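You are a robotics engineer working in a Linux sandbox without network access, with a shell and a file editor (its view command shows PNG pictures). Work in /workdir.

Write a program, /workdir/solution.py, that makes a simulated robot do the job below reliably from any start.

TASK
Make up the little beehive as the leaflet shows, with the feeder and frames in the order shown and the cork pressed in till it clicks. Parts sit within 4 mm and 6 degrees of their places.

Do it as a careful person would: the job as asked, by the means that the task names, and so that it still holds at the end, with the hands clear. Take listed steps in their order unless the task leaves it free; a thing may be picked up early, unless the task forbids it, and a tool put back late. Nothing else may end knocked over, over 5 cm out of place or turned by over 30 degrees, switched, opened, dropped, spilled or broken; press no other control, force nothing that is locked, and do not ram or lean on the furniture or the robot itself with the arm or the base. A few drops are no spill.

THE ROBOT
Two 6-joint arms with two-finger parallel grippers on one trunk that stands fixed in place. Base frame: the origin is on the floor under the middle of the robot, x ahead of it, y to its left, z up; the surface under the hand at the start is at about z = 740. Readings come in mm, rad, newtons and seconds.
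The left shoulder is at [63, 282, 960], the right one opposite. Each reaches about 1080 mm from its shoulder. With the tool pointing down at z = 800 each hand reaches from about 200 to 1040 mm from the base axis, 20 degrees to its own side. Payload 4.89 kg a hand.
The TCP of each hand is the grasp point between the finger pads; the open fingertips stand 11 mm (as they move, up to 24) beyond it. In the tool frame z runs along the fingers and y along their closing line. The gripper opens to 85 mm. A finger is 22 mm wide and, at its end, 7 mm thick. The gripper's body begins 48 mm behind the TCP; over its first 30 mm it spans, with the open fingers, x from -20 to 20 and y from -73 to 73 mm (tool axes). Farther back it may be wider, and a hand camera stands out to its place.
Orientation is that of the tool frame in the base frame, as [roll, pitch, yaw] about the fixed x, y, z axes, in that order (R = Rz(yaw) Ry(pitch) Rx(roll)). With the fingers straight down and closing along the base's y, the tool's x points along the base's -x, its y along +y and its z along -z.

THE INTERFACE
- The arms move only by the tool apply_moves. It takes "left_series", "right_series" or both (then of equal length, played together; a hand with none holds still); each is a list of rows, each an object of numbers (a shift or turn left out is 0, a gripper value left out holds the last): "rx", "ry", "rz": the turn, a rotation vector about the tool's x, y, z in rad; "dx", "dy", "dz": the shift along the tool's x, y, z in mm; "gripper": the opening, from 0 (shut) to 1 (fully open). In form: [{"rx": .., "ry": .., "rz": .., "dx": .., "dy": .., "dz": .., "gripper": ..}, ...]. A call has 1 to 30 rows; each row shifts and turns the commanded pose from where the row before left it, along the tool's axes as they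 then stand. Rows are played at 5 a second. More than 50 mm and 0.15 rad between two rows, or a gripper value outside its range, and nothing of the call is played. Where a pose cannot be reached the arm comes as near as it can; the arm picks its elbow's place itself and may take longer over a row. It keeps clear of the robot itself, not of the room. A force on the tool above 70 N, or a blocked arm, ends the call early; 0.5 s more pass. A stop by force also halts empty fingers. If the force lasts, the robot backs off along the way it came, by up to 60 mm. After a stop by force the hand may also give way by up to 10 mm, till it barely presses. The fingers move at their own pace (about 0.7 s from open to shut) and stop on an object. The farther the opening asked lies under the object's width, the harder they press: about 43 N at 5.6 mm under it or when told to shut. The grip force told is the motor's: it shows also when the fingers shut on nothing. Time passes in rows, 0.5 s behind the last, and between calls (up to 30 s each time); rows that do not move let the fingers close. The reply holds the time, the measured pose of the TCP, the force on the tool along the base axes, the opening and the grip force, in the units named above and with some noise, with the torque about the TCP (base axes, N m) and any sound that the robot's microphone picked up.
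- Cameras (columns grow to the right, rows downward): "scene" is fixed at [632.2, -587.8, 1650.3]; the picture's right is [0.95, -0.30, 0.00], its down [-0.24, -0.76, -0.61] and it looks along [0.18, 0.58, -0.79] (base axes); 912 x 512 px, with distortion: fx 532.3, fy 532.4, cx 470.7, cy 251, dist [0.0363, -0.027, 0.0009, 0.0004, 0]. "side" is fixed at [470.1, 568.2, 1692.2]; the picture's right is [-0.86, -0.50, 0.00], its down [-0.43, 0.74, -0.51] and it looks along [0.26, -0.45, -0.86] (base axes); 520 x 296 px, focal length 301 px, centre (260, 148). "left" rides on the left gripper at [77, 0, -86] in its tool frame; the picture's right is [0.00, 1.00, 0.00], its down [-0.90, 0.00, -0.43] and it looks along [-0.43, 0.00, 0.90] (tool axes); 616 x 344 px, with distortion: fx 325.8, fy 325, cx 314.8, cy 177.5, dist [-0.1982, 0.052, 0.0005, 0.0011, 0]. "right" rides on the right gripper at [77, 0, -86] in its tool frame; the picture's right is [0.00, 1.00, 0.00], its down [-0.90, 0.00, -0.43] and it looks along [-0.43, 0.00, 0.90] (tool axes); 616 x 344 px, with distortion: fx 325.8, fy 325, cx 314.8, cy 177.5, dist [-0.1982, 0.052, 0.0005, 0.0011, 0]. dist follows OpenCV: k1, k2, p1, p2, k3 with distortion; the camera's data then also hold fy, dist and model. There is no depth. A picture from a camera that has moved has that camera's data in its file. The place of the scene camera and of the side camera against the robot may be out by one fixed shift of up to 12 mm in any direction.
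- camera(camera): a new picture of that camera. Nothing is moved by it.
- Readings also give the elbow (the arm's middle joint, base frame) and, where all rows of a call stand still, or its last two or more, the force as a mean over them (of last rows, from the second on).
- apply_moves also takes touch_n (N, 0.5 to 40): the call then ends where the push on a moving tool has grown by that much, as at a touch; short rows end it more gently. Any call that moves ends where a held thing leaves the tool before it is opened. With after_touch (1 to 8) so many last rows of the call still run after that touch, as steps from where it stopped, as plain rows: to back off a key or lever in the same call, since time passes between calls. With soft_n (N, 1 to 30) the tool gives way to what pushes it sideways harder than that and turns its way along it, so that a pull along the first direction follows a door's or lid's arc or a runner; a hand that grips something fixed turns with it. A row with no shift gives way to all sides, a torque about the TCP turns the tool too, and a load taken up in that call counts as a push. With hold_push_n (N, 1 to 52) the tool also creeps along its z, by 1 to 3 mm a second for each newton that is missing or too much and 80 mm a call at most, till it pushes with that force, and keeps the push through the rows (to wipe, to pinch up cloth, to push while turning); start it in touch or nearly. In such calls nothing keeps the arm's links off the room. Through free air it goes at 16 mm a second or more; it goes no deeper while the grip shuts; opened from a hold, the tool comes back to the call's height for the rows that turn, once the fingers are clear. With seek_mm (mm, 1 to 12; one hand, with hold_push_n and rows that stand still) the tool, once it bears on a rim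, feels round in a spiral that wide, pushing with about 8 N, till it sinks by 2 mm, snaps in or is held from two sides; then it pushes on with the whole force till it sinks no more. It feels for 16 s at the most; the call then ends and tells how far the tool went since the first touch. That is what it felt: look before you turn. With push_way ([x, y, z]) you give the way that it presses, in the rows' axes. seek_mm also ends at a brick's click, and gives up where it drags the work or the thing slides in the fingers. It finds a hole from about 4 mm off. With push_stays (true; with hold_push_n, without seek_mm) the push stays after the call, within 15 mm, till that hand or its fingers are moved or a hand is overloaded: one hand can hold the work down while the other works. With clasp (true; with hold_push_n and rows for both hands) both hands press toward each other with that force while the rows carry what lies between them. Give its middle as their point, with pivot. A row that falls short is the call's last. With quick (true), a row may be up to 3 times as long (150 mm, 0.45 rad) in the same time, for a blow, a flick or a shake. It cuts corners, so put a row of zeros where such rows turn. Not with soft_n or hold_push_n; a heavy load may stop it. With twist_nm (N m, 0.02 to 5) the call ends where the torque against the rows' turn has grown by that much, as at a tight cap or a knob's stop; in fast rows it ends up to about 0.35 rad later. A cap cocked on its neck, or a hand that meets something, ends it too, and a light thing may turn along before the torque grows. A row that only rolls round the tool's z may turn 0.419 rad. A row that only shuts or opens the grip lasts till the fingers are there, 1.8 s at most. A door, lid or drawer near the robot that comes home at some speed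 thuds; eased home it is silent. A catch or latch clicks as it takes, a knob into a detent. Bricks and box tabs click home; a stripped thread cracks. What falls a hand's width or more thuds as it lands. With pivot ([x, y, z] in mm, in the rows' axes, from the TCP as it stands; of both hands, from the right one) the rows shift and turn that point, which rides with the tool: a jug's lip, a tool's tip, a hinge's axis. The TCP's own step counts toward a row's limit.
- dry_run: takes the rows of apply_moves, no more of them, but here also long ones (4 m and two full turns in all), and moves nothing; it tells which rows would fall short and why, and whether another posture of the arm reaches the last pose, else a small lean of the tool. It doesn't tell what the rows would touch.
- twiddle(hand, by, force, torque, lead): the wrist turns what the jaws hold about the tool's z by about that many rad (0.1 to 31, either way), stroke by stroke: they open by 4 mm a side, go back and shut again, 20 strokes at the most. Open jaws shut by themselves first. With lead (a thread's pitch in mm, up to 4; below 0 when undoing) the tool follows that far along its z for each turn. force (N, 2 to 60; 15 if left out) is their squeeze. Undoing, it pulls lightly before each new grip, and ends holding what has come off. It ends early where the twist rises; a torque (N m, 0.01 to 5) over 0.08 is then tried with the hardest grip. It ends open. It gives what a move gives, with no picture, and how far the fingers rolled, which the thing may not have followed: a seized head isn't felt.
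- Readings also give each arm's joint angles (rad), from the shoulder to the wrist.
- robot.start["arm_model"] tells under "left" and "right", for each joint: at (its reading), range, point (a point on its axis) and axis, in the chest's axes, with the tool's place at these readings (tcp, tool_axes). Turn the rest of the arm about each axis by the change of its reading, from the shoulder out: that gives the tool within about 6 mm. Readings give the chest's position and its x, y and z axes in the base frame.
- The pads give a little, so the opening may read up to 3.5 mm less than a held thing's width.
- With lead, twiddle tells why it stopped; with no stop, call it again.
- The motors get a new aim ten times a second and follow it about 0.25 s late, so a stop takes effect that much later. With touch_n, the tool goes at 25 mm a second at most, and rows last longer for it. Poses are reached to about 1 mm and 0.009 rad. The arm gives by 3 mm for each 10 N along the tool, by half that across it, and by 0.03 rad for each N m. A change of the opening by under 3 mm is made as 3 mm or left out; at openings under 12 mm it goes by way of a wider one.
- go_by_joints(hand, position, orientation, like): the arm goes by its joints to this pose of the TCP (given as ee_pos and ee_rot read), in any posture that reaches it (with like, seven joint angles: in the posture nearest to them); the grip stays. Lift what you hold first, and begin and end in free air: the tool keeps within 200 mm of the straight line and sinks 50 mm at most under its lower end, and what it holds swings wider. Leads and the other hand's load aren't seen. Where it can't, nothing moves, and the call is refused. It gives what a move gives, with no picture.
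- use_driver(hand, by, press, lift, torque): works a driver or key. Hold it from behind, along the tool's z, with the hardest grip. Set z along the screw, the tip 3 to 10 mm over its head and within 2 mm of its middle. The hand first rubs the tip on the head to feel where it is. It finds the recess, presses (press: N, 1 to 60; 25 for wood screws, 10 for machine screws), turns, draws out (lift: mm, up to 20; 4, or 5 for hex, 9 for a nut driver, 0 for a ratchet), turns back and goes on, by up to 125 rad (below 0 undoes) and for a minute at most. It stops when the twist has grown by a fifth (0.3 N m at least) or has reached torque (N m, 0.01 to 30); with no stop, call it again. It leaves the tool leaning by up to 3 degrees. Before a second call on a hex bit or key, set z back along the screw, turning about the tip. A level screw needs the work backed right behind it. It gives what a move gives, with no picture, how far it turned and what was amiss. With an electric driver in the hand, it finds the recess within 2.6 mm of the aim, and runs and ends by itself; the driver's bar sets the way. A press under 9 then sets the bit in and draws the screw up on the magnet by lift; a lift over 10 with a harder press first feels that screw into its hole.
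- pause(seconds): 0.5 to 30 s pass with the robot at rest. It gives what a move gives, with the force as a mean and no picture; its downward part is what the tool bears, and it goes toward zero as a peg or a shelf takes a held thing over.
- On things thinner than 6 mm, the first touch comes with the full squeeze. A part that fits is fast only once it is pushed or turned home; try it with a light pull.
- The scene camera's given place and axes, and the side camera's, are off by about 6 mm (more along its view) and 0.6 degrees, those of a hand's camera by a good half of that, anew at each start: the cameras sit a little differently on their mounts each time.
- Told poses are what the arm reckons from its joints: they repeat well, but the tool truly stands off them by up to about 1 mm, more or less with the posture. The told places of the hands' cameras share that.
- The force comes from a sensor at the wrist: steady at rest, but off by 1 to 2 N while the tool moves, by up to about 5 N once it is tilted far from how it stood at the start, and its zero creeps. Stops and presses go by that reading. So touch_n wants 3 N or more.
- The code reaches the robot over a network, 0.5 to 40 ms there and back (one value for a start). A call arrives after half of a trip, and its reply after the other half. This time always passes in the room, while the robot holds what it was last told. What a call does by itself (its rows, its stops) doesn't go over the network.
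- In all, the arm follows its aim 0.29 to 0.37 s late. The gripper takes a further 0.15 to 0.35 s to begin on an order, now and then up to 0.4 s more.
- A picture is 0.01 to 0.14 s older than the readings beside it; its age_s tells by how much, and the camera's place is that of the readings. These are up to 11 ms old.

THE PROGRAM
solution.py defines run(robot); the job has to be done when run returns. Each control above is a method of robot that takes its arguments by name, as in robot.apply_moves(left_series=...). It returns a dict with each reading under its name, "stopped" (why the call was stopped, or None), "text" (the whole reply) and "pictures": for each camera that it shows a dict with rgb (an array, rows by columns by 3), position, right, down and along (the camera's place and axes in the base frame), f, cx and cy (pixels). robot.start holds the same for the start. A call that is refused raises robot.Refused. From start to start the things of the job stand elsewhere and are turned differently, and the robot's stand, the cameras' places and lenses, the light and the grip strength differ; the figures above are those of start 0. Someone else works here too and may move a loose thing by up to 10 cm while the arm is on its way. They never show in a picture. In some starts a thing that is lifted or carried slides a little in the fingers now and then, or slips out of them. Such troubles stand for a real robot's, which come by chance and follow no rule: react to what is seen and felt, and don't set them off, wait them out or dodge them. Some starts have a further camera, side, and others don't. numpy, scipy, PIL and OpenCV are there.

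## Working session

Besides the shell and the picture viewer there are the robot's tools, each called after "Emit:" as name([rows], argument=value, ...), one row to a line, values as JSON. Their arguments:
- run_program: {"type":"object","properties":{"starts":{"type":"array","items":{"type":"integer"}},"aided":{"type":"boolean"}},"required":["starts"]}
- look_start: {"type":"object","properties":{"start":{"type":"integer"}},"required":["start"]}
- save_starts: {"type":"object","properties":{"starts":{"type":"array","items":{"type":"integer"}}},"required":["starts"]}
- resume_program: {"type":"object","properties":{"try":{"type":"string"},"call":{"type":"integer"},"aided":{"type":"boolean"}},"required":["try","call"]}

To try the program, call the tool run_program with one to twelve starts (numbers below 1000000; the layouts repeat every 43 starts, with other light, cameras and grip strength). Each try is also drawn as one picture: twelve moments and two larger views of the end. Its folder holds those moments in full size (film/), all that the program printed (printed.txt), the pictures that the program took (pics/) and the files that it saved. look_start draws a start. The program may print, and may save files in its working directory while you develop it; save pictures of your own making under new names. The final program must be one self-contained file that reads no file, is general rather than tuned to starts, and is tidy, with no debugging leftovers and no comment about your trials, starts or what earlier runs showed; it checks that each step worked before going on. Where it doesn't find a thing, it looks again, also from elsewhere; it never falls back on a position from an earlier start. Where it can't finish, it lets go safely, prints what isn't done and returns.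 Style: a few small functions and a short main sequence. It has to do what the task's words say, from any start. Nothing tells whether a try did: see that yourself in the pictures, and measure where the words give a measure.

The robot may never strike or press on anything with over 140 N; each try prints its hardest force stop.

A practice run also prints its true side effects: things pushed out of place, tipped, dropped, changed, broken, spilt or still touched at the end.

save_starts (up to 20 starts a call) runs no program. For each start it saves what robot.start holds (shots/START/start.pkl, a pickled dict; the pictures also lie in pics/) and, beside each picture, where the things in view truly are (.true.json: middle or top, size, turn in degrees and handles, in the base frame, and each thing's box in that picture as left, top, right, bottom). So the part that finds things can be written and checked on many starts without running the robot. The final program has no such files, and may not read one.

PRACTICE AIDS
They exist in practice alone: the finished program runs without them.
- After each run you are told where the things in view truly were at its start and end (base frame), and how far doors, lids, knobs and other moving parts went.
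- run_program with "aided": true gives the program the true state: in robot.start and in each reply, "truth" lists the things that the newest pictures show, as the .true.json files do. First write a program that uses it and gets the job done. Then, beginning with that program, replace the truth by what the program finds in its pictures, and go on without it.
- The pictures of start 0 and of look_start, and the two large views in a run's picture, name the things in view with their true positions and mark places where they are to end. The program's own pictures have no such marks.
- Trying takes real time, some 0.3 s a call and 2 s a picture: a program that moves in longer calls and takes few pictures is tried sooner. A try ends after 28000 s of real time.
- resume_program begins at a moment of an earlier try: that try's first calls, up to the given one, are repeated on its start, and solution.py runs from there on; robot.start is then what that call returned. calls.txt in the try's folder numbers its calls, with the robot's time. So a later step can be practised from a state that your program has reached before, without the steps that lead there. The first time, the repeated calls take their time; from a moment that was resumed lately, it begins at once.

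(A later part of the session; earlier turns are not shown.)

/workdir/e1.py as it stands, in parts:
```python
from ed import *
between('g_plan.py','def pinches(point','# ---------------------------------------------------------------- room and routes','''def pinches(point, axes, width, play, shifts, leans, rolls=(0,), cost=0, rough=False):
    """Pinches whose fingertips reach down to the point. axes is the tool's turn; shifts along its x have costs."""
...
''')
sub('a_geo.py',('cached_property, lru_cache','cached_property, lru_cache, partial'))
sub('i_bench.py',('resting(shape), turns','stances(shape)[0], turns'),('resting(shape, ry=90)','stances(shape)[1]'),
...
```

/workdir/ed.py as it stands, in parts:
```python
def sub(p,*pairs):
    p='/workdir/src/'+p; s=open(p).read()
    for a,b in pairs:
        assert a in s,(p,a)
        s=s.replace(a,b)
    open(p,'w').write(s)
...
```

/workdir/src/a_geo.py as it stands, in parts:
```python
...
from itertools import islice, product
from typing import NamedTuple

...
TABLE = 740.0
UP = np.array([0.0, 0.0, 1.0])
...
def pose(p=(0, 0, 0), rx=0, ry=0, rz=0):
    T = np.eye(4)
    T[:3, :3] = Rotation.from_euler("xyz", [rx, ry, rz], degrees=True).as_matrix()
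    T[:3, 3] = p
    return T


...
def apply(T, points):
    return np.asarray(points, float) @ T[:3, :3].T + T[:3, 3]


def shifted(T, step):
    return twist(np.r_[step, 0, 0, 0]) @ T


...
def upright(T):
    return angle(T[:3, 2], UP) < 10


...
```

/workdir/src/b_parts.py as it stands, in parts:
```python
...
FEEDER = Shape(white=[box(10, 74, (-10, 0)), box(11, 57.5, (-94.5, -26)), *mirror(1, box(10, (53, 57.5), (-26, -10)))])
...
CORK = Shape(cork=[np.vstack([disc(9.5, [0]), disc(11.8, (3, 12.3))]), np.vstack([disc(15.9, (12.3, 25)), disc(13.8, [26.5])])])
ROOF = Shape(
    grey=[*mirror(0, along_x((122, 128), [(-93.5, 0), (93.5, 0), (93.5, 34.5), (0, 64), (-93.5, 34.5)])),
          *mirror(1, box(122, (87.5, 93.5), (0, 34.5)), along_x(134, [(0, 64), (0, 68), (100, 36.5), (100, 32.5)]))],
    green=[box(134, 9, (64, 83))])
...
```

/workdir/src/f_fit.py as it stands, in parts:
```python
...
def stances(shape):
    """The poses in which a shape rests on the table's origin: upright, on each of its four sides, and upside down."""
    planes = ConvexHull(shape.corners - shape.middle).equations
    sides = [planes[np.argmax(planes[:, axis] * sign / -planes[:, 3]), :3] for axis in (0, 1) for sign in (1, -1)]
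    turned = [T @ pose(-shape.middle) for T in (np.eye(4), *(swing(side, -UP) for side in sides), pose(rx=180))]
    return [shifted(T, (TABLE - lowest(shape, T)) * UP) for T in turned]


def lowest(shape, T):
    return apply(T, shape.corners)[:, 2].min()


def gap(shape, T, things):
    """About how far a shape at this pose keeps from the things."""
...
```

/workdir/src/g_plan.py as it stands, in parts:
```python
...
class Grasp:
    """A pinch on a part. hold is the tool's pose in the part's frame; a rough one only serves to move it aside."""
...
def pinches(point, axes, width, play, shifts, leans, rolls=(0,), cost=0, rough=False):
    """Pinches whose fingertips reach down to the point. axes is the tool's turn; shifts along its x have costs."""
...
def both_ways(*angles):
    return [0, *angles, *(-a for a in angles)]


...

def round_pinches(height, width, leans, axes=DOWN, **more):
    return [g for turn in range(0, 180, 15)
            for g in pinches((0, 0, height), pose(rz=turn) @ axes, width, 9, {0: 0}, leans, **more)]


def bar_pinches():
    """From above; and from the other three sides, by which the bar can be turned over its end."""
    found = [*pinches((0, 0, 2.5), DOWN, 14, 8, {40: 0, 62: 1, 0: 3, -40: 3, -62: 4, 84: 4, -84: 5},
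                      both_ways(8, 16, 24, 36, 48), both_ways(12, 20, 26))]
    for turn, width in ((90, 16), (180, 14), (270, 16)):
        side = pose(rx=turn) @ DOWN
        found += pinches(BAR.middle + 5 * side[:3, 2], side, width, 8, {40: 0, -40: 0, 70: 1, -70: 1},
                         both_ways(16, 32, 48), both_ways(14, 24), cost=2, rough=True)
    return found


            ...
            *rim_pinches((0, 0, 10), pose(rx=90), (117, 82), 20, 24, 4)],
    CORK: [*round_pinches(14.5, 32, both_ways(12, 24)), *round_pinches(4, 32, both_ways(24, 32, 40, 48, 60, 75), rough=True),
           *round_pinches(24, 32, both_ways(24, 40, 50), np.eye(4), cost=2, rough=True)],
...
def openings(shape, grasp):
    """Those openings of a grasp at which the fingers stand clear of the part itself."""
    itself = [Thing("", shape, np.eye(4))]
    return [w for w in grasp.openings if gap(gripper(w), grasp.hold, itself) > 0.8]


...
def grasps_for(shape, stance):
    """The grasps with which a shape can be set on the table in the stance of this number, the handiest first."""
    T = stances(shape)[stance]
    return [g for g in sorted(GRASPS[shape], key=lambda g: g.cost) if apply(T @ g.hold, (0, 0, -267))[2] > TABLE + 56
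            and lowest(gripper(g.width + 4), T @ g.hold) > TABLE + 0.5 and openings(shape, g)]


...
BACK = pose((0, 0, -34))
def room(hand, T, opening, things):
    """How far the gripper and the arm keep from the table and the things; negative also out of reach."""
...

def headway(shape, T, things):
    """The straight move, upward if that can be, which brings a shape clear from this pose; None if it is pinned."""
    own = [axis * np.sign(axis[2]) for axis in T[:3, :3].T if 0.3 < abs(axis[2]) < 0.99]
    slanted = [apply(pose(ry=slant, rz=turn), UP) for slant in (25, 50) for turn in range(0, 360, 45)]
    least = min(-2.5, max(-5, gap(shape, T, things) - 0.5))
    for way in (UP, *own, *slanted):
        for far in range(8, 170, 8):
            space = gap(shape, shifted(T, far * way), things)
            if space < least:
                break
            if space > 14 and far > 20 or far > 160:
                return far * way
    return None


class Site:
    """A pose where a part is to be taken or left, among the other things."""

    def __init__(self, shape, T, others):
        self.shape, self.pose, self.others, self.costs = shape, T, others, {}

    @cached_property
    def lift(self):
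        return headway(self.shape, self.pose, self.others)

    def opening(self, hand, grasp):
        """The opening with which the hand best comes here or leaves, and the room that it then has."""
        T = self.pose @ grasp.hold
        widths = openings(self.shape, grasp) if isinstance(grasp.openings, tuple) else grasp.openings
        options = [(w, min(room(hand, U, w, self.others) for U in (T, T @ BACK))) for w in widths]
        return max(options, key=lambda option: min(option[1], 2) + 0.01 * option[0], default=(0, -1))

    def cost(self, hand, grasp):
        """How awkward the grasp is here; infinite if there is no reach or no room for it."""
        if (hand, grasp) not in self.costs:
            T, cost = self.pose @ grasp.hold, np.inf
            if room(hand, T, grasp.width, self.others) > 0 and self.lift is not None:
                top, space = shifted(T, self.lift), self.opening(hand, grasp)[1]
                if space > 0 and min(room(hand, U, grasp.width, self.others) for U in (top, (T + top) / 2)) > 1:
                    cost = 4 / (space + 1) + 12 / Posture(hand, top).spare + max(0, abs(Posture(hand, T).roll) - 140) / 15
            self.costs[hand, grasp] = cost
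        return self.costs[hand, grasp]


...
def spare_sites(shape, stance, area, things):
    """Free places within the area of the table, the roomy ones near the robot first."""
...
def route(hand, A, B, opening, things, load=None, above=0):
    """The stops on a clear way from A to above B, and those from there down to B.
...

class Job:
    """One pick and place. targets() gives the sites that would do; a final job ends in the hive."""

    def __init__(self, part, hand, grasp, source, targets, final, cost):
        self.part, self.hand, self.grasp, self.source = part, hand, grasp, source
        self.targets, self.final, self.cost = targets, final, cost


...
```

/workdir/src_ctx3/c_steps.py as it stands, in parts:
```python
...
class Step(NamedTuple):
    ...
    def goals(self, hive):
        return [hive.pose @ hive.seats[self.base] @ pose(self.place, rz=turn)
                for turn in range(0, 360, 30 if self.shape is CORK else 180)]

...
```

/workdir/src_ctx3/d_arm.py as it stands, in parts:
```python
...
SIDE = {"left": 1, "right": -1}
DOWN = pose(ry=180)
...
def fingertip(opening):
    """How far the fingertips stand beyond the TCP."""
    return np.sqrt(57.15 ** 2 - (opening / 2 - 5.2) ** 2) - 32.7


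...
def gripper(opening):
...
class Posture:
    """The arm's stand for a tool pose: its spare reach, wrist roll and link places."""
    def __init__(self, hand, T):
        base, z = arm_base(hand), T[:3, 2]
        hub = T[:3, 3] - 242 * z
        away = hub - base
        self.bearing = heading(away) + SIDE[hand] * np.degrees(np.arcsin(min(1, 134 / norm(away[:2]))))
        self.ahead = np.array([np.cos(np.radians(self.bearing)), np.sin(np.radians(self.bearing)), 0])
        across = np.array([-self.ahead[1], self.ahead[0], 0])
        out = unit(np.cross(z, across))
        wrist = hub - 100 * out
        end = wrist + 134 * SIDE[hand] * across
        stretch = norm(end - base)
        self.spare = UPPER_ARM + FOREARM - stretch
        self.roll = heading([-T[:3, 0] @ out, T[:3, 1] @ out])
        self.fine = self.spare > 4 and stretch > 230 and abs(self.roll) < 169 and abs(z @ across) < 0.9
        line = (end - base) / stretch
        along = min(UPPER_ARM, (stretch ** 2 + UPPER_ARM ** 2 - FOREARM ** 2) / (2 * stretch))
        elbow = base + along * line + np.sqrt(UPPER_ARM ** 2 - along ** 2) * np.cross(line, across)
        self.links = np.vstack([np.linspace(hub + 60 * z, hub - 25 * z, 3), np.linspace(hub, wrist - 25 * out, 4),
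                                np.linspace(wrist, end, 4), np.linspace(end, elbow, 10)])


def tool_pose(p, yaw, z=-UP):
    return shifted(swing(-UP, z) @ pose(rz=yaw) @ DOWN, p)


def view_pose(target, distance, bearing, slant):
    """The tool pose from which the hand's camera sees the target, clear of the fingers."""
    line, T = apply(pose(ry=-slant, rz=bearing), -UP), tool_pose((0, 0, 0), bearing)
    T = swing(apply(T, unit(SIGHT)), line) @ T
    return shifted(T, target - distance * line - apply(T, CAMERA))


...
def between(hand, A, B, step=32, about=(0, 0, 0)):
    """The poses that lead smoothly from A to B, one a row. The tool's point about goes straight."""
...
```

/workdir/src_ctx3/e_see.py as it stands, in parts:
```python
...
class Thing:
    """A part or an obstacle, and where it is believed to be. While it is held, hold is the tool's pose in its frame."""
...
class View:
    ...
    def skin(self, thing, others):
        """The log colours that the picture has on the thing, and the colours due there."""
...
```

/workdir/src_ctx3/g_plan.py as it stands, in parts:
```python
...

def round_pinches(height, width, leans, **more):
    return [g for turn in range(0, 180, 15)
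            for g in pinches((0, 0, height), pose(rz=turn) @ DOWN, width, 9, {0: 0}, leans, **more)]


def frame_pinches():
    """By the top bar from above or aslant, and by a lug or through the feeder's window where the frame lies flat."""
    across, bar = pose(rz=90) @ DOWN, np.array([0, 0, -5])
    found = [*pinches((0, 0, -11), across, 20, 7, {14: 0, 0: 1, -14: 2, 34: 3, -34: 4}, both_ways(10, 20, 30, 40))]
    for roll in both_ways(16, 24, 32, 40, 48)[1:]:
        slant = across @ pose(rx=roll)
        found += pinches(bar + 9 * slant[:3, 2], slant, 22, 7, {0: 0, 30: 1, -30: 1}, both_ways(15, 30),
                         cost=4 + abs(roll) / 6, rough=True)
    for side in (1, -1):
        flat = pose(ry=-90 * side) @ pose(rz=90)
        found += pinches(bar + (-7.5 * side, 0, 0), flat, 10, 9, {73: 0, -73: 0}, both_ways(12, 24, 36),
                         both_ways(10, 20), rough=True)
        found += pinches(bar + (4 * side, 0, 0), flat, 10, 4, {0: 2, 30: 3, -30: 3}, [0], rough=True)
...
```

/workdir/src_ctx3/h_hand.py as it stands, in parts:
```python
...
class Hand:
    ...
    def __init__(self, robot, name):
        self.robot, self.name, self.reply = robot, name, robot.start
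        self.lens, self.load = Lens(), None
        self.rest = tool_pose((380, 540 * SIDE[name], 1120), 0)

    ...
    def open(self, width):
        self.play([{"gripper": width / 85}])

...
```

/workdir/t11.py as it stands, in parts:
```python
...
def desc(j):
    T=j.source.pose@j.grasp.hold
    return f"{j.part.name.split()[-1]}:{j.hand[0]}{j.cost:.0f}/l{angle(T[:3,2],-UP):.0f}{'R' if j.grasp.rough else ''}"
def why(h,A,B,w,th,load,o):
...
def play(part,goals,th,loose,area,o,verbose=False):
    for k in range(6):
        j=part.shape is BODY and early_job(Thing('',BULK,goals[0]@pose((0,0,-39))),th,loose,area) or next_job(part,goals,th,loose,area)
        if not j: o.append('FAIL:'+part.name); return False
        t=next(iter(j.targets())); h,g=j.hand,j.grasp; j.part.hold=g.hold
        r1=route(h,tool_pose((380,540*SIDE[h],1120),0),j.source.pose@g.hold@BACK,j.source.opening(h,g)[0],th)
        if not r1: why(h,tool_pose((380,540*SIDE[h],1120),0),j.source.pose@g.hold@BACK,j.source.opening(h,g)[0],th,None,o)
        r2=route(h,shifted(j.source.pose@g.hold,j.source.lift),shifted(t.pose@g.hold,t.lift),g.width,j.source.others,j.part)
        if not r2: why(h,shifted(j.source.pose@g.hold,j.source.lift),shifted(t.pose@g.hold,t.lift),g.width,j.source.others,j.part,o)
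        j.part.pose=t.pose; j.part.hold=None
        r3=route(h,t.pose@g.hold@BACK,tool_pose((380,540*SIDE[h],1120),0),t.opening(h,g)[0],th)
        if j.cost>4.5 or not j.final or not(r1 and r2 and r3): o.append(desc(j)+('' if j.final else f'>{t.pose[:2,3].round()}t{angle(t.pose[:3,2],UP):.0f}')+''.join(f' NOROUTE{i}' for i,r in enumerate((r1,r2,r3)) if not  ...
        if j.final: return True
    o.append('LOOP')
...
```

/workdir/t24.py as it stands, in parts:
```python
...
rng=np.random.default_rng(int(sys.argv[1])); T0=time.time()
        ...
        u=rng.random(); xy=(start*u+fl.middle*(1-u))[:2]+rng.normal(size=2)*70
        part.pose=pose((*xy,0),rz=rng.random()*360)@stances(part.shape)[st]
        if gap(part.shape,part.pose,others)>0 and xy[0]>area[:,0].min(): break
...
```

View /workdir/runs/016_start35/film.png

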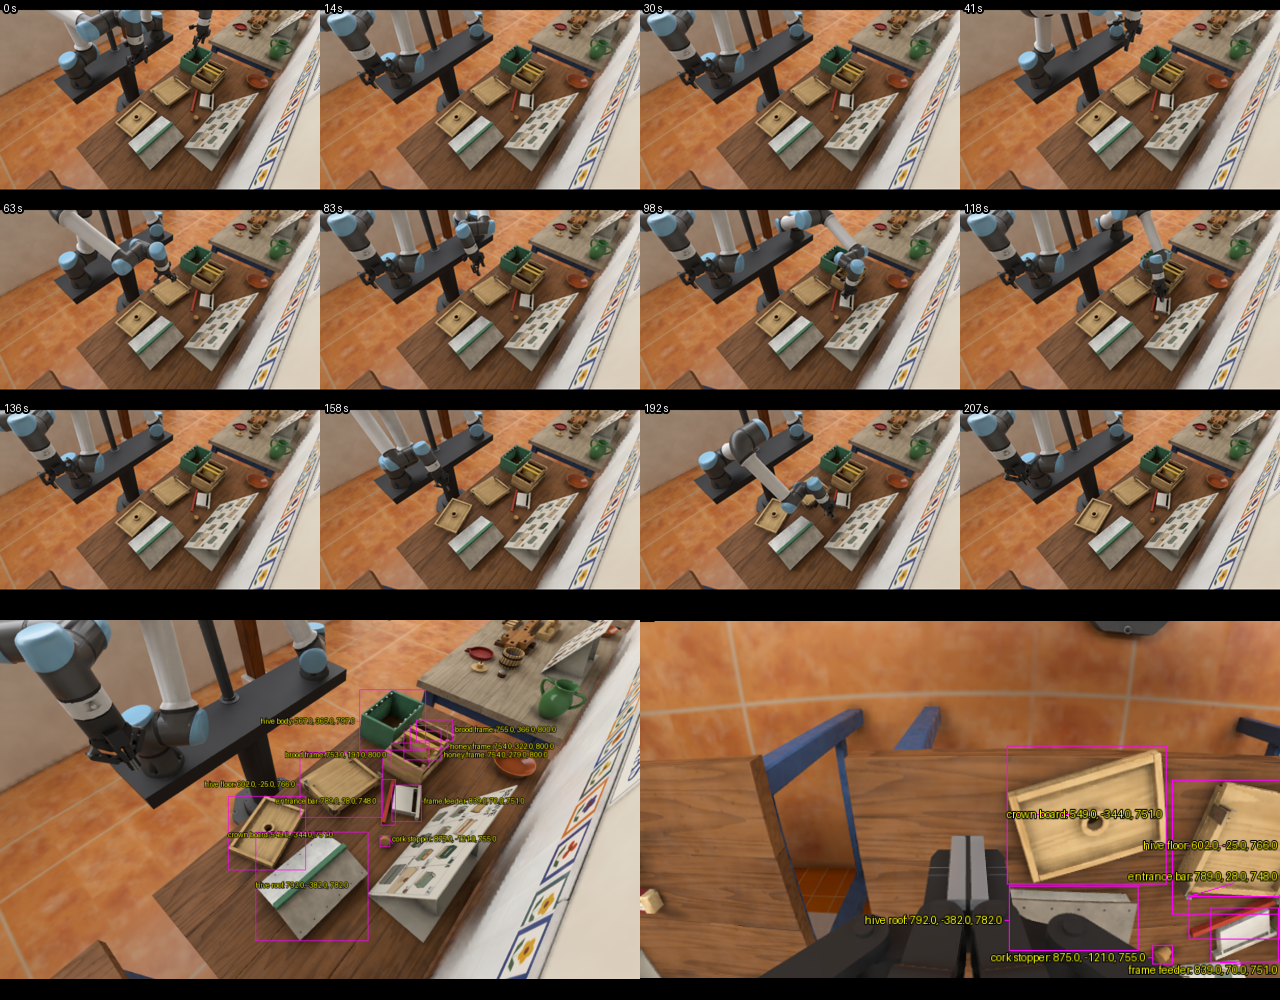

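```bash
cd /workdir
python - <<'E'
from ed import *
sub('d_arm.py',('def view_pose(','''def rest_pose(hand):
    return tool_pose((380, 540 * SIDE[hand], 1120), 0)


def view_pose('''))
sub('h_hand.py',('tool_pose((380, 540 * SIDE[name], 1120), 0)','rest_pose(name)'))
between('g_plan.py','def round_pinches(','def bar_pinches(','''def round_pinches(height, width, leans, **more):
    return [g for turn in range(0, 180, 15)
            for g in pinches((0, 0, height), pose(rz=turn) @ DOWN, width, 9, {0: 0}, leans, **more)]


def cork_pinches():
    """Across the head from above or from any side, and from end to end."""
    found = round_pinches(14.5, 32, both_ways(12, 24))
    for lean, depth in product(range(-165, 181, 15), (9, 4)):
        sides = [(pose(rz=turn) @ DOWN, 32, abs(lean) / 15) for turn in range(0, 180, 15)] + [(pose(rx=90), 26, 6)]
        for axes, width, cost in sides:
            axes = axes @ pose(ry=lean)
            found += pinches(CORK.middle + depth * axes[:3, 2], axes, width, 9, {0: 0}, [0], cost=min(cost, 6) + 4 / depth, rough=True)
    return found


''')
between('g_plan.py','    CORK: [*round','    ROOF: [','    CORK: cork_pinches(),\n')
between('g_plan.py','def headway(','class Site:','''def headway(shape, T, things):
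    """The straight move, upward if that can be, which brings a shape clear from this pose; None if it is pinned."""
    def free(U, way):
        """How far along the way the shape may go before it stands clear."""
        for far in range(8, 170, 8):
            space = gap(shape, shifted(U, far * way), things)
            if space < least:
                return None
            if far > 160 or far > 20 and space > 14 and all(
                    gap(shape, shifted(U, far * way + rise * UP), things) > 4 for rise in range(20, 170, 20)):
                return far * way

    own = [axis * np.sign(axis[2]) for axis in T[:3, :3].T if 0.3 < abs(axis[2]) < 0.99]
    slanted = [apply(pose(ry=slant, rz=turn), UP) for slant in (25, 50, 80) for turn in range(0, 360, 45)]
    least = min(-2.5, max(-5, gap(shape, T, things) - 0.5))
    return next((lift for way in (UP, *own, *slanted) if (lift := free(T, way)) is not None), None)


''')
sub('g_plan.py',('''    def free(U, way):
        """How far along the way the shape may go before it stands clear."""
''','''    def clear(way):
'''),('shifted(U, far * way), things)','shifted(T, far * way), things)'),('shifted(U, far * way + rise','shifted(T, far * way + rise'),('free(T, way)','clear(way)'),
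('''                    cost = 4 / (space + 1) + 12 / Posture(hand, top).spare + max(0, abs(Posture(hand, T).roll) - 140) / 15
''','''                    cost = 4 / (space + 1) + 12 / Posture(hand, top).spare + Posture(hand, T).strain
'''))
sub('d_arm.py',('''        line = (end - base) / stretch
''','''        self.strain = max(0, abs(self.roll) - 140) / 15 + max(0, abs(z @ across) - 0.7) * 15
        line = (end - base) / stretch
'''))
between('g_plan.py','class Job:',None,'''class Job(NamedTuple):
    """One pick and place, or one drag. targets() gives the sites that would do; a final job ends in the hive."""
    part: Thing
    hand: str
    grasp: Grasp
    source: Site
    targets: Callable
    final: bool
    cost: float

    def has_way(self):
        """Whether the hand can get to the part, and with it to one of the first targets."""
        load, start = copy(self.part), self.source.pose @ self.grasp.hold
        load.pose, load.hold, others = self.source.pose, self.grasp.hold, self.source.others
        return route(self.hand, rest_pose(self.hand), start @ BACK, self.grasp.openings[0], [*others, load]) and any(
            route(self.hand, shifted(start, self.source.lift), shifted(site.pose, site.lift) @ load.hold, self.grasp.width, others, load)
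            for site in islice(self.targets(), 4))


def cheapest(jobs):
    return min(filter(None, jobs), key=lambda job: job.cost, default=None)


def presses(part):
    """Ways to bear on the part's upper side with the shut fingertips, near its middle first."""
    points, normals = part.shape.skin.transpose(1, 0, 2)
    points = apply(part.pose, points[normals @ part.pose[2, :3] > 0.7])
    spots = points[np.argsort(norm((points - part.middle)[:, :2], axis=1))][:72:8]
    for lean, spot, bearing, yaw in product((0, 20, 35, 50), spots, range(0, 360, 45), range(0, 360, 90)):
        T = tool_pose(spot, bearing + yaw, apply(pose(ry=-lean, rz=bearing), -UP)) @ pose((0, 0, -fingertip(0)))
        yield Grasp(inv(part.pose) @ shifted(T, (spot[2] + 4 - lowest(gripper(0), T)) * UP), 0, 0, lean / 20, True)


class Planner:
    """The ways of one part among the other things, toward one of its goals."""

    def __init__(self, part, things, area, goals=()):
        self.part, self.others, self.area = part, [thing for thing in things if thing is not part], area
        self.source, self.goals = self.site(part.pose), [self.site(T) for T in goals]
        self.spares, self.leads_on = lru_cache(None)(self.spares), lru_cache(None)(self.leads_on)

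    def site(self, T, *more):
        return Site(self.part.shape, T, [*self.others, *more])

    def spares(self, stance):
        return spare_sites(self.part.shape, stances(self.part.shape)[stance], self.area, self.others)[:1500]

    def picks(self, source, grasps):
        """The ways to take the part at the source, as (cost, hand, grasp), in the order of the grasps."""
        ways = ((grasp.cost + source.cost(hand, grasp) + 3 * self.part.failed.count((hand, grasp)), hand, grasp)
                for grasp in grasps for hand in SIDE)
        return (way for way in ways if way[0] < np.inf)

    def handiness(self, source, stance=0):
        """The cost of the handiest way to take the part at the source, if it is to be set down in this stance."""
        return min((way[0] for way in islice(self.picks(source, grasps_for(self.part.shape, stance)), 12)), default=np.inf)

    def direct(self, source):
        """The handiest job that takes the part straight to a goal."""
        best, grasps = None, [g for g in grasps_for(self.part.shape, 0) if not g.rough]
        for cost, hand, grasp in self.picks(source, grasps) if upright(source.pose) else ():
            if best and grasp.cost > best.cost - 1:
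                break
            order = sorted(self.goals, key=lambda goal: goal.cost(hand, grasp))
            if (cost := cost + order[0].cost(hand, grasp)) < np.inf:
                best = cheapest([best, Job(self.part, hand, grasp, source, order.copy, True, cost)])
        return best

    def aside(self, source, stance, helps=None):
        """A job that sets the part in this stance on a spare place that helps; by default, one that leads on."""
        helps = lru_cache(None)(helps or partial(self.leads_on, stance=stance))
        ways = islice(self.picks(source, grasps_for(self.part.shape, stance)), 30)
        for cost, hand, grasp in sorted(ways, key=lambda way: way[0])[:8]:
            def targets(hand=hand, grasp=grasp):
                return filter(helps, islice((site for site in self.spares(stance) if site.cost(hand, grasp) < 3), 0, 150, 5))
            job = Job(self.part, hand, grasp, source, targets, False, cost + 4 + 8 * bool(stance))
            if next(targets(), None) and job.has_way():
                return job
        return None

    def leads_on(self, spare, stance):
        """Whether from this spare place there is an easy way to a goal, or to a stance that is nearer to upright."""
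        jobs = (self.aside(spare, better) for better in range(1 if stance < 3 else 3)) if stance else [self.direct(spare)]
        return any(job and job.cost < (22 if stance else 8) for job in jobs)

    def drag(self):
        """A job that slides the part over the table to where it can be taken."""
        shape, start = self.part.shape, self.part.pose
        least, slides = min(2, gap(shape, start, self.others) - 1), []
        for far, turn in product((40, 80, 130, 190), range(0, 360, 30)) if lowest(shape, start) < TABLE + 3 else ():
            sites = [self.site(shifted(start, apply(pose(rz=turn), (d, 0, 0)))) for d in np.linspace(8, far, far // 15)]
            inside = cv2.pointPolygonTest(self.area, apply(sites[-1].pose, shape.middle)[:2].tolist(), True) > 30
            if inside and all(gap(shape, site.pose, self.others) > least for site in sites):
                slides += [sites] * any(self.handiness(sites[-1], stance) < 12 for stance in range(3))
        for cost, hand, grasp in islice(self.picks(self.source, presses(self.part) if slides else ()), 200):
            for sites in slides:
                if all(room(hand, site.pose @ grasp.hold, 0, self.others) > 3 for site in sites):
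                    return Job(self.part, hand, grasp, self.source, sites[-1:].copy, False, cost + 24)
        return None

    def best(self):
        """The part's way to a goal; else to a place and a stance from which that way is shorter."""
        if all(goal.lift is None for goal in self.goals):
            return None
        job = self.direct(self.source)
        for stance in range(1 if upright(self.part.pose) else 5):
            if not job or job.cost > (20 if stance else 9):
                job = cheapest([job, self.aside(self.source, stance)])
        return job if job and job.cost < 28 else cheapest([job, self.drag()])


def next_job(part, goals, things, loose, area):
    """The part's own job, unless that is much easier once another part has been moved out of its way."""
    job = Planner(part, things, area, goals).best()
    near = sorted(loose, key=lambda other: min(norm(other.middle - T[:3, 3]) for T in (part.pose, goals[0])) - other.shape.radius)
    for other in [other for other in near if other is not part][:4] if not job or job.cost > 22 else ():
        planner = Planner(part, [thing for thing in things if thing is not other], area, goals)
        freed = planner.best()
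        if freed and (not job or freed.cost < job.cost - 8):
            def away(spare):
                moved, way = Thing("", other.shape, spare.pose), (freed.hand, freed.grasp)
                return all(planner.site(site.pose, moved).cost(*way) < site.cost(*way) + 1
                           for site in (freed.source, next(iter(freed.targets()))))
            mover = Planner(other, things, area)
            for stance in range(1 if upright(other.pose) else 5):
                if clearing := mover.aside(mover.source, stance, away):
                    return clearing
    return job


def early_job(bulk, things, loose, area):
    """A job that fetches a small part while that is still easy, if the bulk of the grown hive would hem it in."""
    for planner in (Planner(part, things, area) for part in loose if part.shape in (CORK, FEEDER)):
        def later(site):
            return planner.handiness(planner.site(site.pose, bulk))
        if later(planner.source) > planner.handiness(planner.source) + 4:
            if job := planner.aside(planner.source, 0, lambda spare: later(spare) < 3):
                return job
    return None
''')
sub('a_geo.py',('import NamedTuple','import Callable, NamedTuple'))
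s=open('t11.py').read()
a=s.index("        if not r1: why"); b=s.index("        j.part.pose=t.pose;")
s=s[:a]+"""        r2=not g.width or any(route(h,shifted(j.source.pose@g.hold,j.source.lift),shifted(t.pose@g.hold,t.lift),g.width,j.source.others,j.part) for t in islice(j.targets(),6))
"""+s[b:]
s=s.replace("""{'R' if j.grasp.rough else ''}""","""{'D' if not j.grasp.width else 'R' if j.grasp.rough else ''}""")
open('t11.py','w').write(s)
s=open('t24.py').read()
s=s.replace("@stances(part.shape)[st]","@(stances(part.shape)[st] if part.shape is not CORK or st!=1 else shifted(pose(ry=67)@pose(rz=rng.random()*360)@pose(-CORK.middle),754.6*UP))")
open('t24.py','w').write(s)
E
rm -f pics/fail_*; (python t24.py 1 400 > o1.txt 2>&1 & python t24.py 2 400 > o2.txt 2>&1; wait); cat o1.txt o2.txt | awk '{print $1}' | sort | uniq -c; grep -c D o1.txt o2.txt; grep -h -E "FAIL|NOROUTE|rror| [0-9]{3}s" o1.txt o2.txt | cut -c1-200
```

```text
      7 FAIL
    158 OK
o1.txt:8
o2.txt:3
FAIL 22 honey frame st 1 [957. 243.] gap 12 11s FAIL:honey frame
FAIL 30 honey frame st 1 [871. 247.] gap 5 23s FAIL:honey frame
FAIL 26 cork stopper st 5 [734. 130.] gap 5 3s FAIL:cork stopper
FAIL 19 brood frame st 2 [1046.  323.] gap 1 1s FAIL:brood frame
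FAIL 23 honey frame st 2 [765. 249.] gap 10 24s FAIL:honey frame
OK   1 cork stopper st 1 [851. -90.] gap 30 8s r10/l12R>[ 541. -183.]t0 NOROUTE2
FAIL 4 frame feeder st 2 [906.  25.] gap 10 24s FAIL:frame feeder
FAIL 41 honey frame st 1 [875. 217.] gap 8 23s FAIL:honey frame
```

```bash
cd /workdir && ls && wc -l src/*.py
```

```text
base0.py
base1.py
build.py
cal006.pkl
cal9.pkl
calib0.py
col9.pkl
collect_tail.py
dev.py
e1.py
ed.py
fit0.pkl
fit0.py
geo.py
kin0.py
leaf.pkl
lib0.py
models0.py
mont.py
mv.py
o1.txt
o2.txt
ov0.py
ov1.py
ov2.py
pics
runs
rv.py
shots
show.py
solution.py
src
src_ctx3
start0
t1.py
t10.py
t11.py
t12.py
t13.py
t14.py
t15.py
t16.py
t17.py
t18.py
t19.py
t2.py
t20.py
t21.py
t22.py
t23.py
t24.py
t25.py
t3.py
t4.py
t5.py
t6.py
t7.py
t8.py
t9.py
truth.py
  191 src/a_geo.py
   46 src/b_parts.py
   38 src/c_steps.py
   94 src/d_arm.py
  159 src/e_see.py
  180 src/f_fit.py
  403 src/g_plan.py
   89 src/h_hand.py
  142 src/i_bench.py
  223 src/j_job.py
   68 src/z_debug.py
   32 src/z_drop.py
   22 src/z_exp.py
 1687 total
```

```bash
cd /workdir && cat src/a_geo.py src/b_parts.py src/c_steps.py
```

```text
"""Builds the little beehive of the leaflet, part by part, guided by the two hand cameras.

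Every part is a small solid model. It is found by matching that model's edges and colours in
the pictures, taken by a grasp that is checked for reach and room, looked at in the hand, set
down by touch and then checked in its place. Lengths are in mm, angles in degrees, and poses
are 4 x 4 matrices in the base frame.
"""
from contextlib import suppress
from copy import copy
from functools import cached_property, lru_cache, partial
from itertools import islice, product
from typing import Callable, NamedTuple

import cv2
import numpy as np
from numpy.linalg import inv, norm
from scipy.spatial import ConvexHull
from scipy.spatial.transform import Rotation

TABLE = 740.0
UP = np.array([0.0, 0.0, 1.0])


# ---------------------------------------------------------------- poses and solids

def pose(p=(0, 0, 0), rx=0, ry=0, rz=0):
    T = np.eye(4)
    T[:3, :3] = Rotation.from_euler("xyz", [rx, ry, rz], degrees=True).as_matrix()
    T[:3, 3] = p
    return T


def twist(x):
    """The pose of a shift and a rotation vector (rad)."""
    T = np.eye(4)
    T[:3, :3] = cv2.Rodrigues(np.array(x[3:], float))[0]
    T[:3, 3] = x[:3]
    return T


def untwist(T):
    return np.r_[T[:3, 3], Rotation.from_matrix(T[:3, :3]).as_rotvec()]


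def apply(T, points):
    return np.asarray(points, float) @ T[:3, :3].T + T[:3, 3]


def shifted(T, step):
    return twist(np.r_[step, 0, 0, 0]) @ T


def unit(v):
    return v / (norm(v, axis=-1, keepdims=True) + 1e-12)


def angle(a, b):
    return np.degrees(np.arccos(np.clip(a @ b, -1, 1)))


def upright(T):
    return angle(T[:3, 2], UP) < 10


def heading(v):
    return np.degrees(np.arctan2(v[1], v[0]))


def swing(a, b):
    """The least turn that takes the direction a to b."""
    return twist(np.r_[0, 0, 0, unit(np.cross(a, b)) * np.radians(angle(a, b))])


def span(s):
    return (-s, s) if np.isscalar(s) else s


def box(x, y, z):
    return np.array(list(product(span(x), span(y), span(z))), float)


def disc(radius, z, sides=24):
    turns = (np.arange(sides) + 0.5) * 2 * np.pi / sides
    return np.array([(radius * np.cos(a), radius * np.sin(a), h) for a in turns for h in z])


def ring(inner, outer, z):
    rims = [disc(radius, z).reshape(24, 2, 3) for radius in (inner, outer)]
    return [np.vstack([*rims[0][[k - 2, k]], *rims[1][[k - 2, k - 1, k]]]) for k in range(0, 24, 2)]


def along_x(x, outline):
    return np.array([(end, y, z) for end in span(x) for y, z in outline], float)


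def along_y(y, outline):
    return along_x(y, outline)[:, [1, 0, 2]]


def mirror(axis, *solids):
    return [*solids, *(s * np.where(np.arange(3) == axis, -1, 1) for s in solids)]


def hull_edges(corners, hull):
    """Points along a convex solid's edges, each with its direction and its two face normals."""
    for i, neighbours in enumerate(hull.neighbors):
        for j in neighbours[neighbours > i]:
            n, m = hull.equations[[i, j], :3]
            if n @ m < 0.999:
                a, b = corners[np.intersect1d(hull.simplices[i], hull.simplices[j])]
                count = int(norm(b - a) / 4) + 1
                for t in (np.arange(count) + 0.5) / count:
                    yield a + (b - a) * t, unit(b - a), n, m


def hull_skin(corners, hull):
    """Points spread over a convex solid's faces, each with its normal."""
    for (a, b, c), plane in zip(corners[hull.simplices], hull.equations):
        for k in range(int(norm(np.cross(b - a, c - a)) / 130) + 1):
            s, t = (0.33 + 0.7549 * k) % 1, (0.33 + 0.5698 * k) % 1
            s, t = (s, t) if s + t < 1 else (1 - s, 1 - t)
            yield a + s * (b - a) + t * (c - a), plane[:3]


class Shape:
    """A union of convex solids, given as lists of corner arrays under their colours."""

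    def __init__(self, **solids):
        self.solids = solids
        planes, edges, skin, colours = [], [], [], []
        for colour, group in solids.items():
            for corners in group:
                hull = ConvexHull(corners)
                planes.append(np.unique(hull.equations.round(4), axis=0))
                edges += hull_edges(corners, hull)
                skin += hull_skin(corners, hull)
                colours += [colour] * (len(skin) - len(colours))
        self.first = np.cumsum([0] + [len(p) for p in planes[:-1]])
        self.planes = np.vstack(planes)
        edges, skin = np.array(edges), np.array(skin)
        p, _, n, m = edges.transpose(1, 0, 2)
        outer = np.ones(len(edges), bool)
        for a, b in ((n, m), (m, n)):
            past = unit(b - a * np.sum(a * b, 1, keepdims=True))
            outer &= (self.distance(p + 0.4 * a) > 0.2) & (self.distance(p + 0.4 * past - 0.1 * a) > 0)
        bare = self.distance(skin[:, 0] + 0.4 * skin[:, 1]) > 0.2
        self.edges, self.skin, self.colours = edges[outer], skin[bare], np.array(colours)[bare]
        every = [corners for group in solids.values() for corners in group]
        self.points = np.vstack([self.edges[:, 0], self.skin[::3, 0], *(corners.mean(0) for corners in every)])
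        self.corners = np.vstack(every)
        self.low, self.high = self.corners.min(0), self.corners.max(0)
        self.middle = (self.low + self.high) / 2
        self.radius = norm(self.corners - self.middle, axis=1).max()

    def shade_below(self, height):
        """Leaves out the colours under this height, which lie in shadow."""
        lit = self.skin[:, 0, 2] > height
        self.skin, self.colours = self.skin[lit], self.colours[lit]

    def distance(self, points):
        """How far at least each point lies outside the shape; negative inside."""
        heights = self.planes[:, :3] @ points.T + self.planes[:, 3:]
        return np.maximum.reduceat(heights, self.first).min(0)

    def nearest(self, points, most):
        """The least distance of the points, if it is under the given one."""
        points = points[(np.maximum(self.low - points, points - self.high) < max(most, 0)).all(1)]
        return self.distance(points).min(initial=most)

    def hides(self, eye, points):
        """Which of the points the shape hides from the eye."""
        rates = self.planes[:, :3] @ (points - eye).T
        hits = -(self.planes[:, :3] @ eye + self.planes[:, 3])[:, None] / np.where(rates == 0, 1e-9, rates)
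        enter = np.maximum.reduceat(np.where(rates < 0, hits, 0), self.first)
        leave = np.minimum.reduceat(np.where(rates >= 0, hits, 9), self.first)
        mm = 1 / norm(points - eye, axis=1)
        return ((enter < leave - 0.3 * mm) & (enter < 1 - mm)).any(0)

    def seen_edges(self, eye):
        p, _, n, m = self.edges.transpose(1, 0, 2)
        a, b = np.sum(n * (eye - p), 1) > 0, np.sum(m * (eye - p), 1) > 0
        edges = self.edges[(a != b) | (a & b & (np.sum(n * m, 1) < 0.8))]
        return edges[~self.hides(eye, edges[:, 0])]

    def seen_skin(self, eye, up):
        """The points of the upper faces that the eye sees, and their colours."""
        points, normals = self.skin.transpose(1, 0, 2)
        facing = np.flatnonzero((np.sum(normals * unit(eye - points), 1) > 0.3) & (normals @ up > 0.5))
        facing = facing[::len(facing) // 300 + 1]
        seen = facing[~self.hides(eye, points[facing])]
        return points[seen], self.colours[seen]


# ---------------------------------------------------------------- the parts
# The hive's x runs along its long side and its entrance faces -y. A frame's origin is the
# middle of its top; that of every other part is the middle of its underside.

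def guide(d, foot):
    """The outlines of a flared corner guide that stands d from the floor's middle."""
    return ([(d, foot), (d + 2, foot), (d + 2, 42), (d, 42)],
            [(d, 42), (d + 2, 42), (d + 5.8, 52), (d + 4, 52)])


def teeth(pitch, y, foot, half, top):
    outline = [(-half, foot), (half, foot), (half, foot + 4.5), (half - 3, top), (3 - half, top), (-half, foot + 4.5)]
    return mirror(1, *(along_y(y, outline) + (pitch * k, 0, 0) for k in np.arange(-2.5, 3)))


def frame(colour):
    return Shape(**{colour: [box(10, 74, (-10, 0))], "comb": [box(9, 60, (-96, -10))]})


FLOOR = Shape(
    pine=[box(117, (-122, 82), (13, 23)), box(103, (68, 82), (23, 39)),
          *mirror(0, box((103, 117), 82, (23, 39)), box((91, 103), (-67, -60), (23, 34)),
                  box((101, 117), (-122, 82), (0, 13)))],
    steel=mirror(0, *mirror(1, *(along_y((60, 82), o) for o in guide(118, 15)),
                            *(along_x((104, 118), o) for o in guide(83, 23)))))
BAR = Shape(red=[box(102, 7, (6, 15.5)), *mirror(0, box((25, 102), 7, (0, 6)))])
BODY = Shape(
    green=[*mirror(0, box((103, 117), 82, (0, 115))),
           *mirror(1, box(103, (68, 82), (0, 102)), box(103, (75, 82), (102, 115)))],
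    steel=teeth(38, (68, 75), 102, 7.5, 111))
FEEDER = Shape(white=[box(10, 74, (-10, 0)), box(11, 57.5, (-94.5, -26)), *mirror(1, box(10, (53, 57.5), (-26, -10)))])
BROOD, HONEY = frame("brown"), frame("yellow")
FRAMES = FEEDER, BROOD, HONEY
CROWN = Shape(pine=[box(117, 82, (0, 6)), *ring(12.6, 22, (6, 23)), *mirror(0, box((105, 117), 82, (6, 20))),
                    *mirror(1, box(105, (70, 82), (6, 20)))])
CORK = Shape(cork=[np.vstack([disc(9.5, [0]), disc(11.8, (3, 12.3))]), np.vstack([disc(15.9, (12.3, 25)), disc(13.8, [26.5])])])
ROOF = Shape(
    grey=[*mirror(0, along_x((122, 128), [(-93.5, 0), (93.5, 0), (93.5, 34.5), (0, 64), (-93.5, 34.5)])),
          *mirror(1, box(122, (87.5, 93.5), (0, 34.5)), along_x(134, [(0, 64), (0, 68), (100, 36.5), (100, 32.5)]))],
    green=[box(134, 9, (64, 83))])
HOLDER = Shape(pine=[*mirror(0, box((116, 128), 82, (0, 98))), *mirror(1, box(116, (66, 82), (80, 98))),
                     *teeth(44, (65, 76), 98, 10.2, 106.5)])
BULK = Shape(green=[box(120, 85, (0, 177))])
LEAFLET = Shape(white=[along_x(210, [(0, 0), (188, 264), (193, 260), (193, 0)])])


# ---------------------------------------------------------------- the leaflet's steps

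class Step(NamedTuple):
    """A part and its place on an earlier part. From the entry height on, it fits closely."""
    name: str
    shape: Shape
    base: Shape
    place: tuple
    entry: float

    @property
    def wide(self):
        """Whether the part hides the hive from the hand that holds it."""
        return self.shape in (BODY, CROWN, ROOF)

    def goals(self, hive):
        return [hive.pose @ hive.seats[self.base] @ pose(self.place, rz=turn)
                for turn in range(0, 360, 30 if self.shape is CORK else 180)]

    def nearest(self, hive, part):
        return min(self.goals(hive), key=lambda goal: norm(goal - part.pose))

    def miss(self, hive, part):
        return misfit(self.shape, part.pose, self.nearest(hive, part))


STEPS = [Step("entrance bar", BAR, FLOOR, (0, -75.5, 23), 16),
         Step("body", BODY, FLOOR, (0, 0, 39), 13),
         Step("feeder", FEEDER, BODY, (-76, 0, 112.3), 13),
         Step("brood frame", BROOD, BODY, (0, 0, 112.3), 13),
         Step("brood frame", BROOD, BODY, (38, 0, 112.3), 13),
         Step("honey frame", HONEY, BODY, (-38, 0, 112.3), 13),
         Step("honey frame", HONEY, BODY, (76, 0, 112.3), 13),
         Step("crown board", CROWN, BODY, (0, 0, 115), 4),
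         Step("cork", CORK, CROWN, (0, 0, 11), 12),
         Step("roof", ROOF, BODY, (0, 0, 107), 46)]
```

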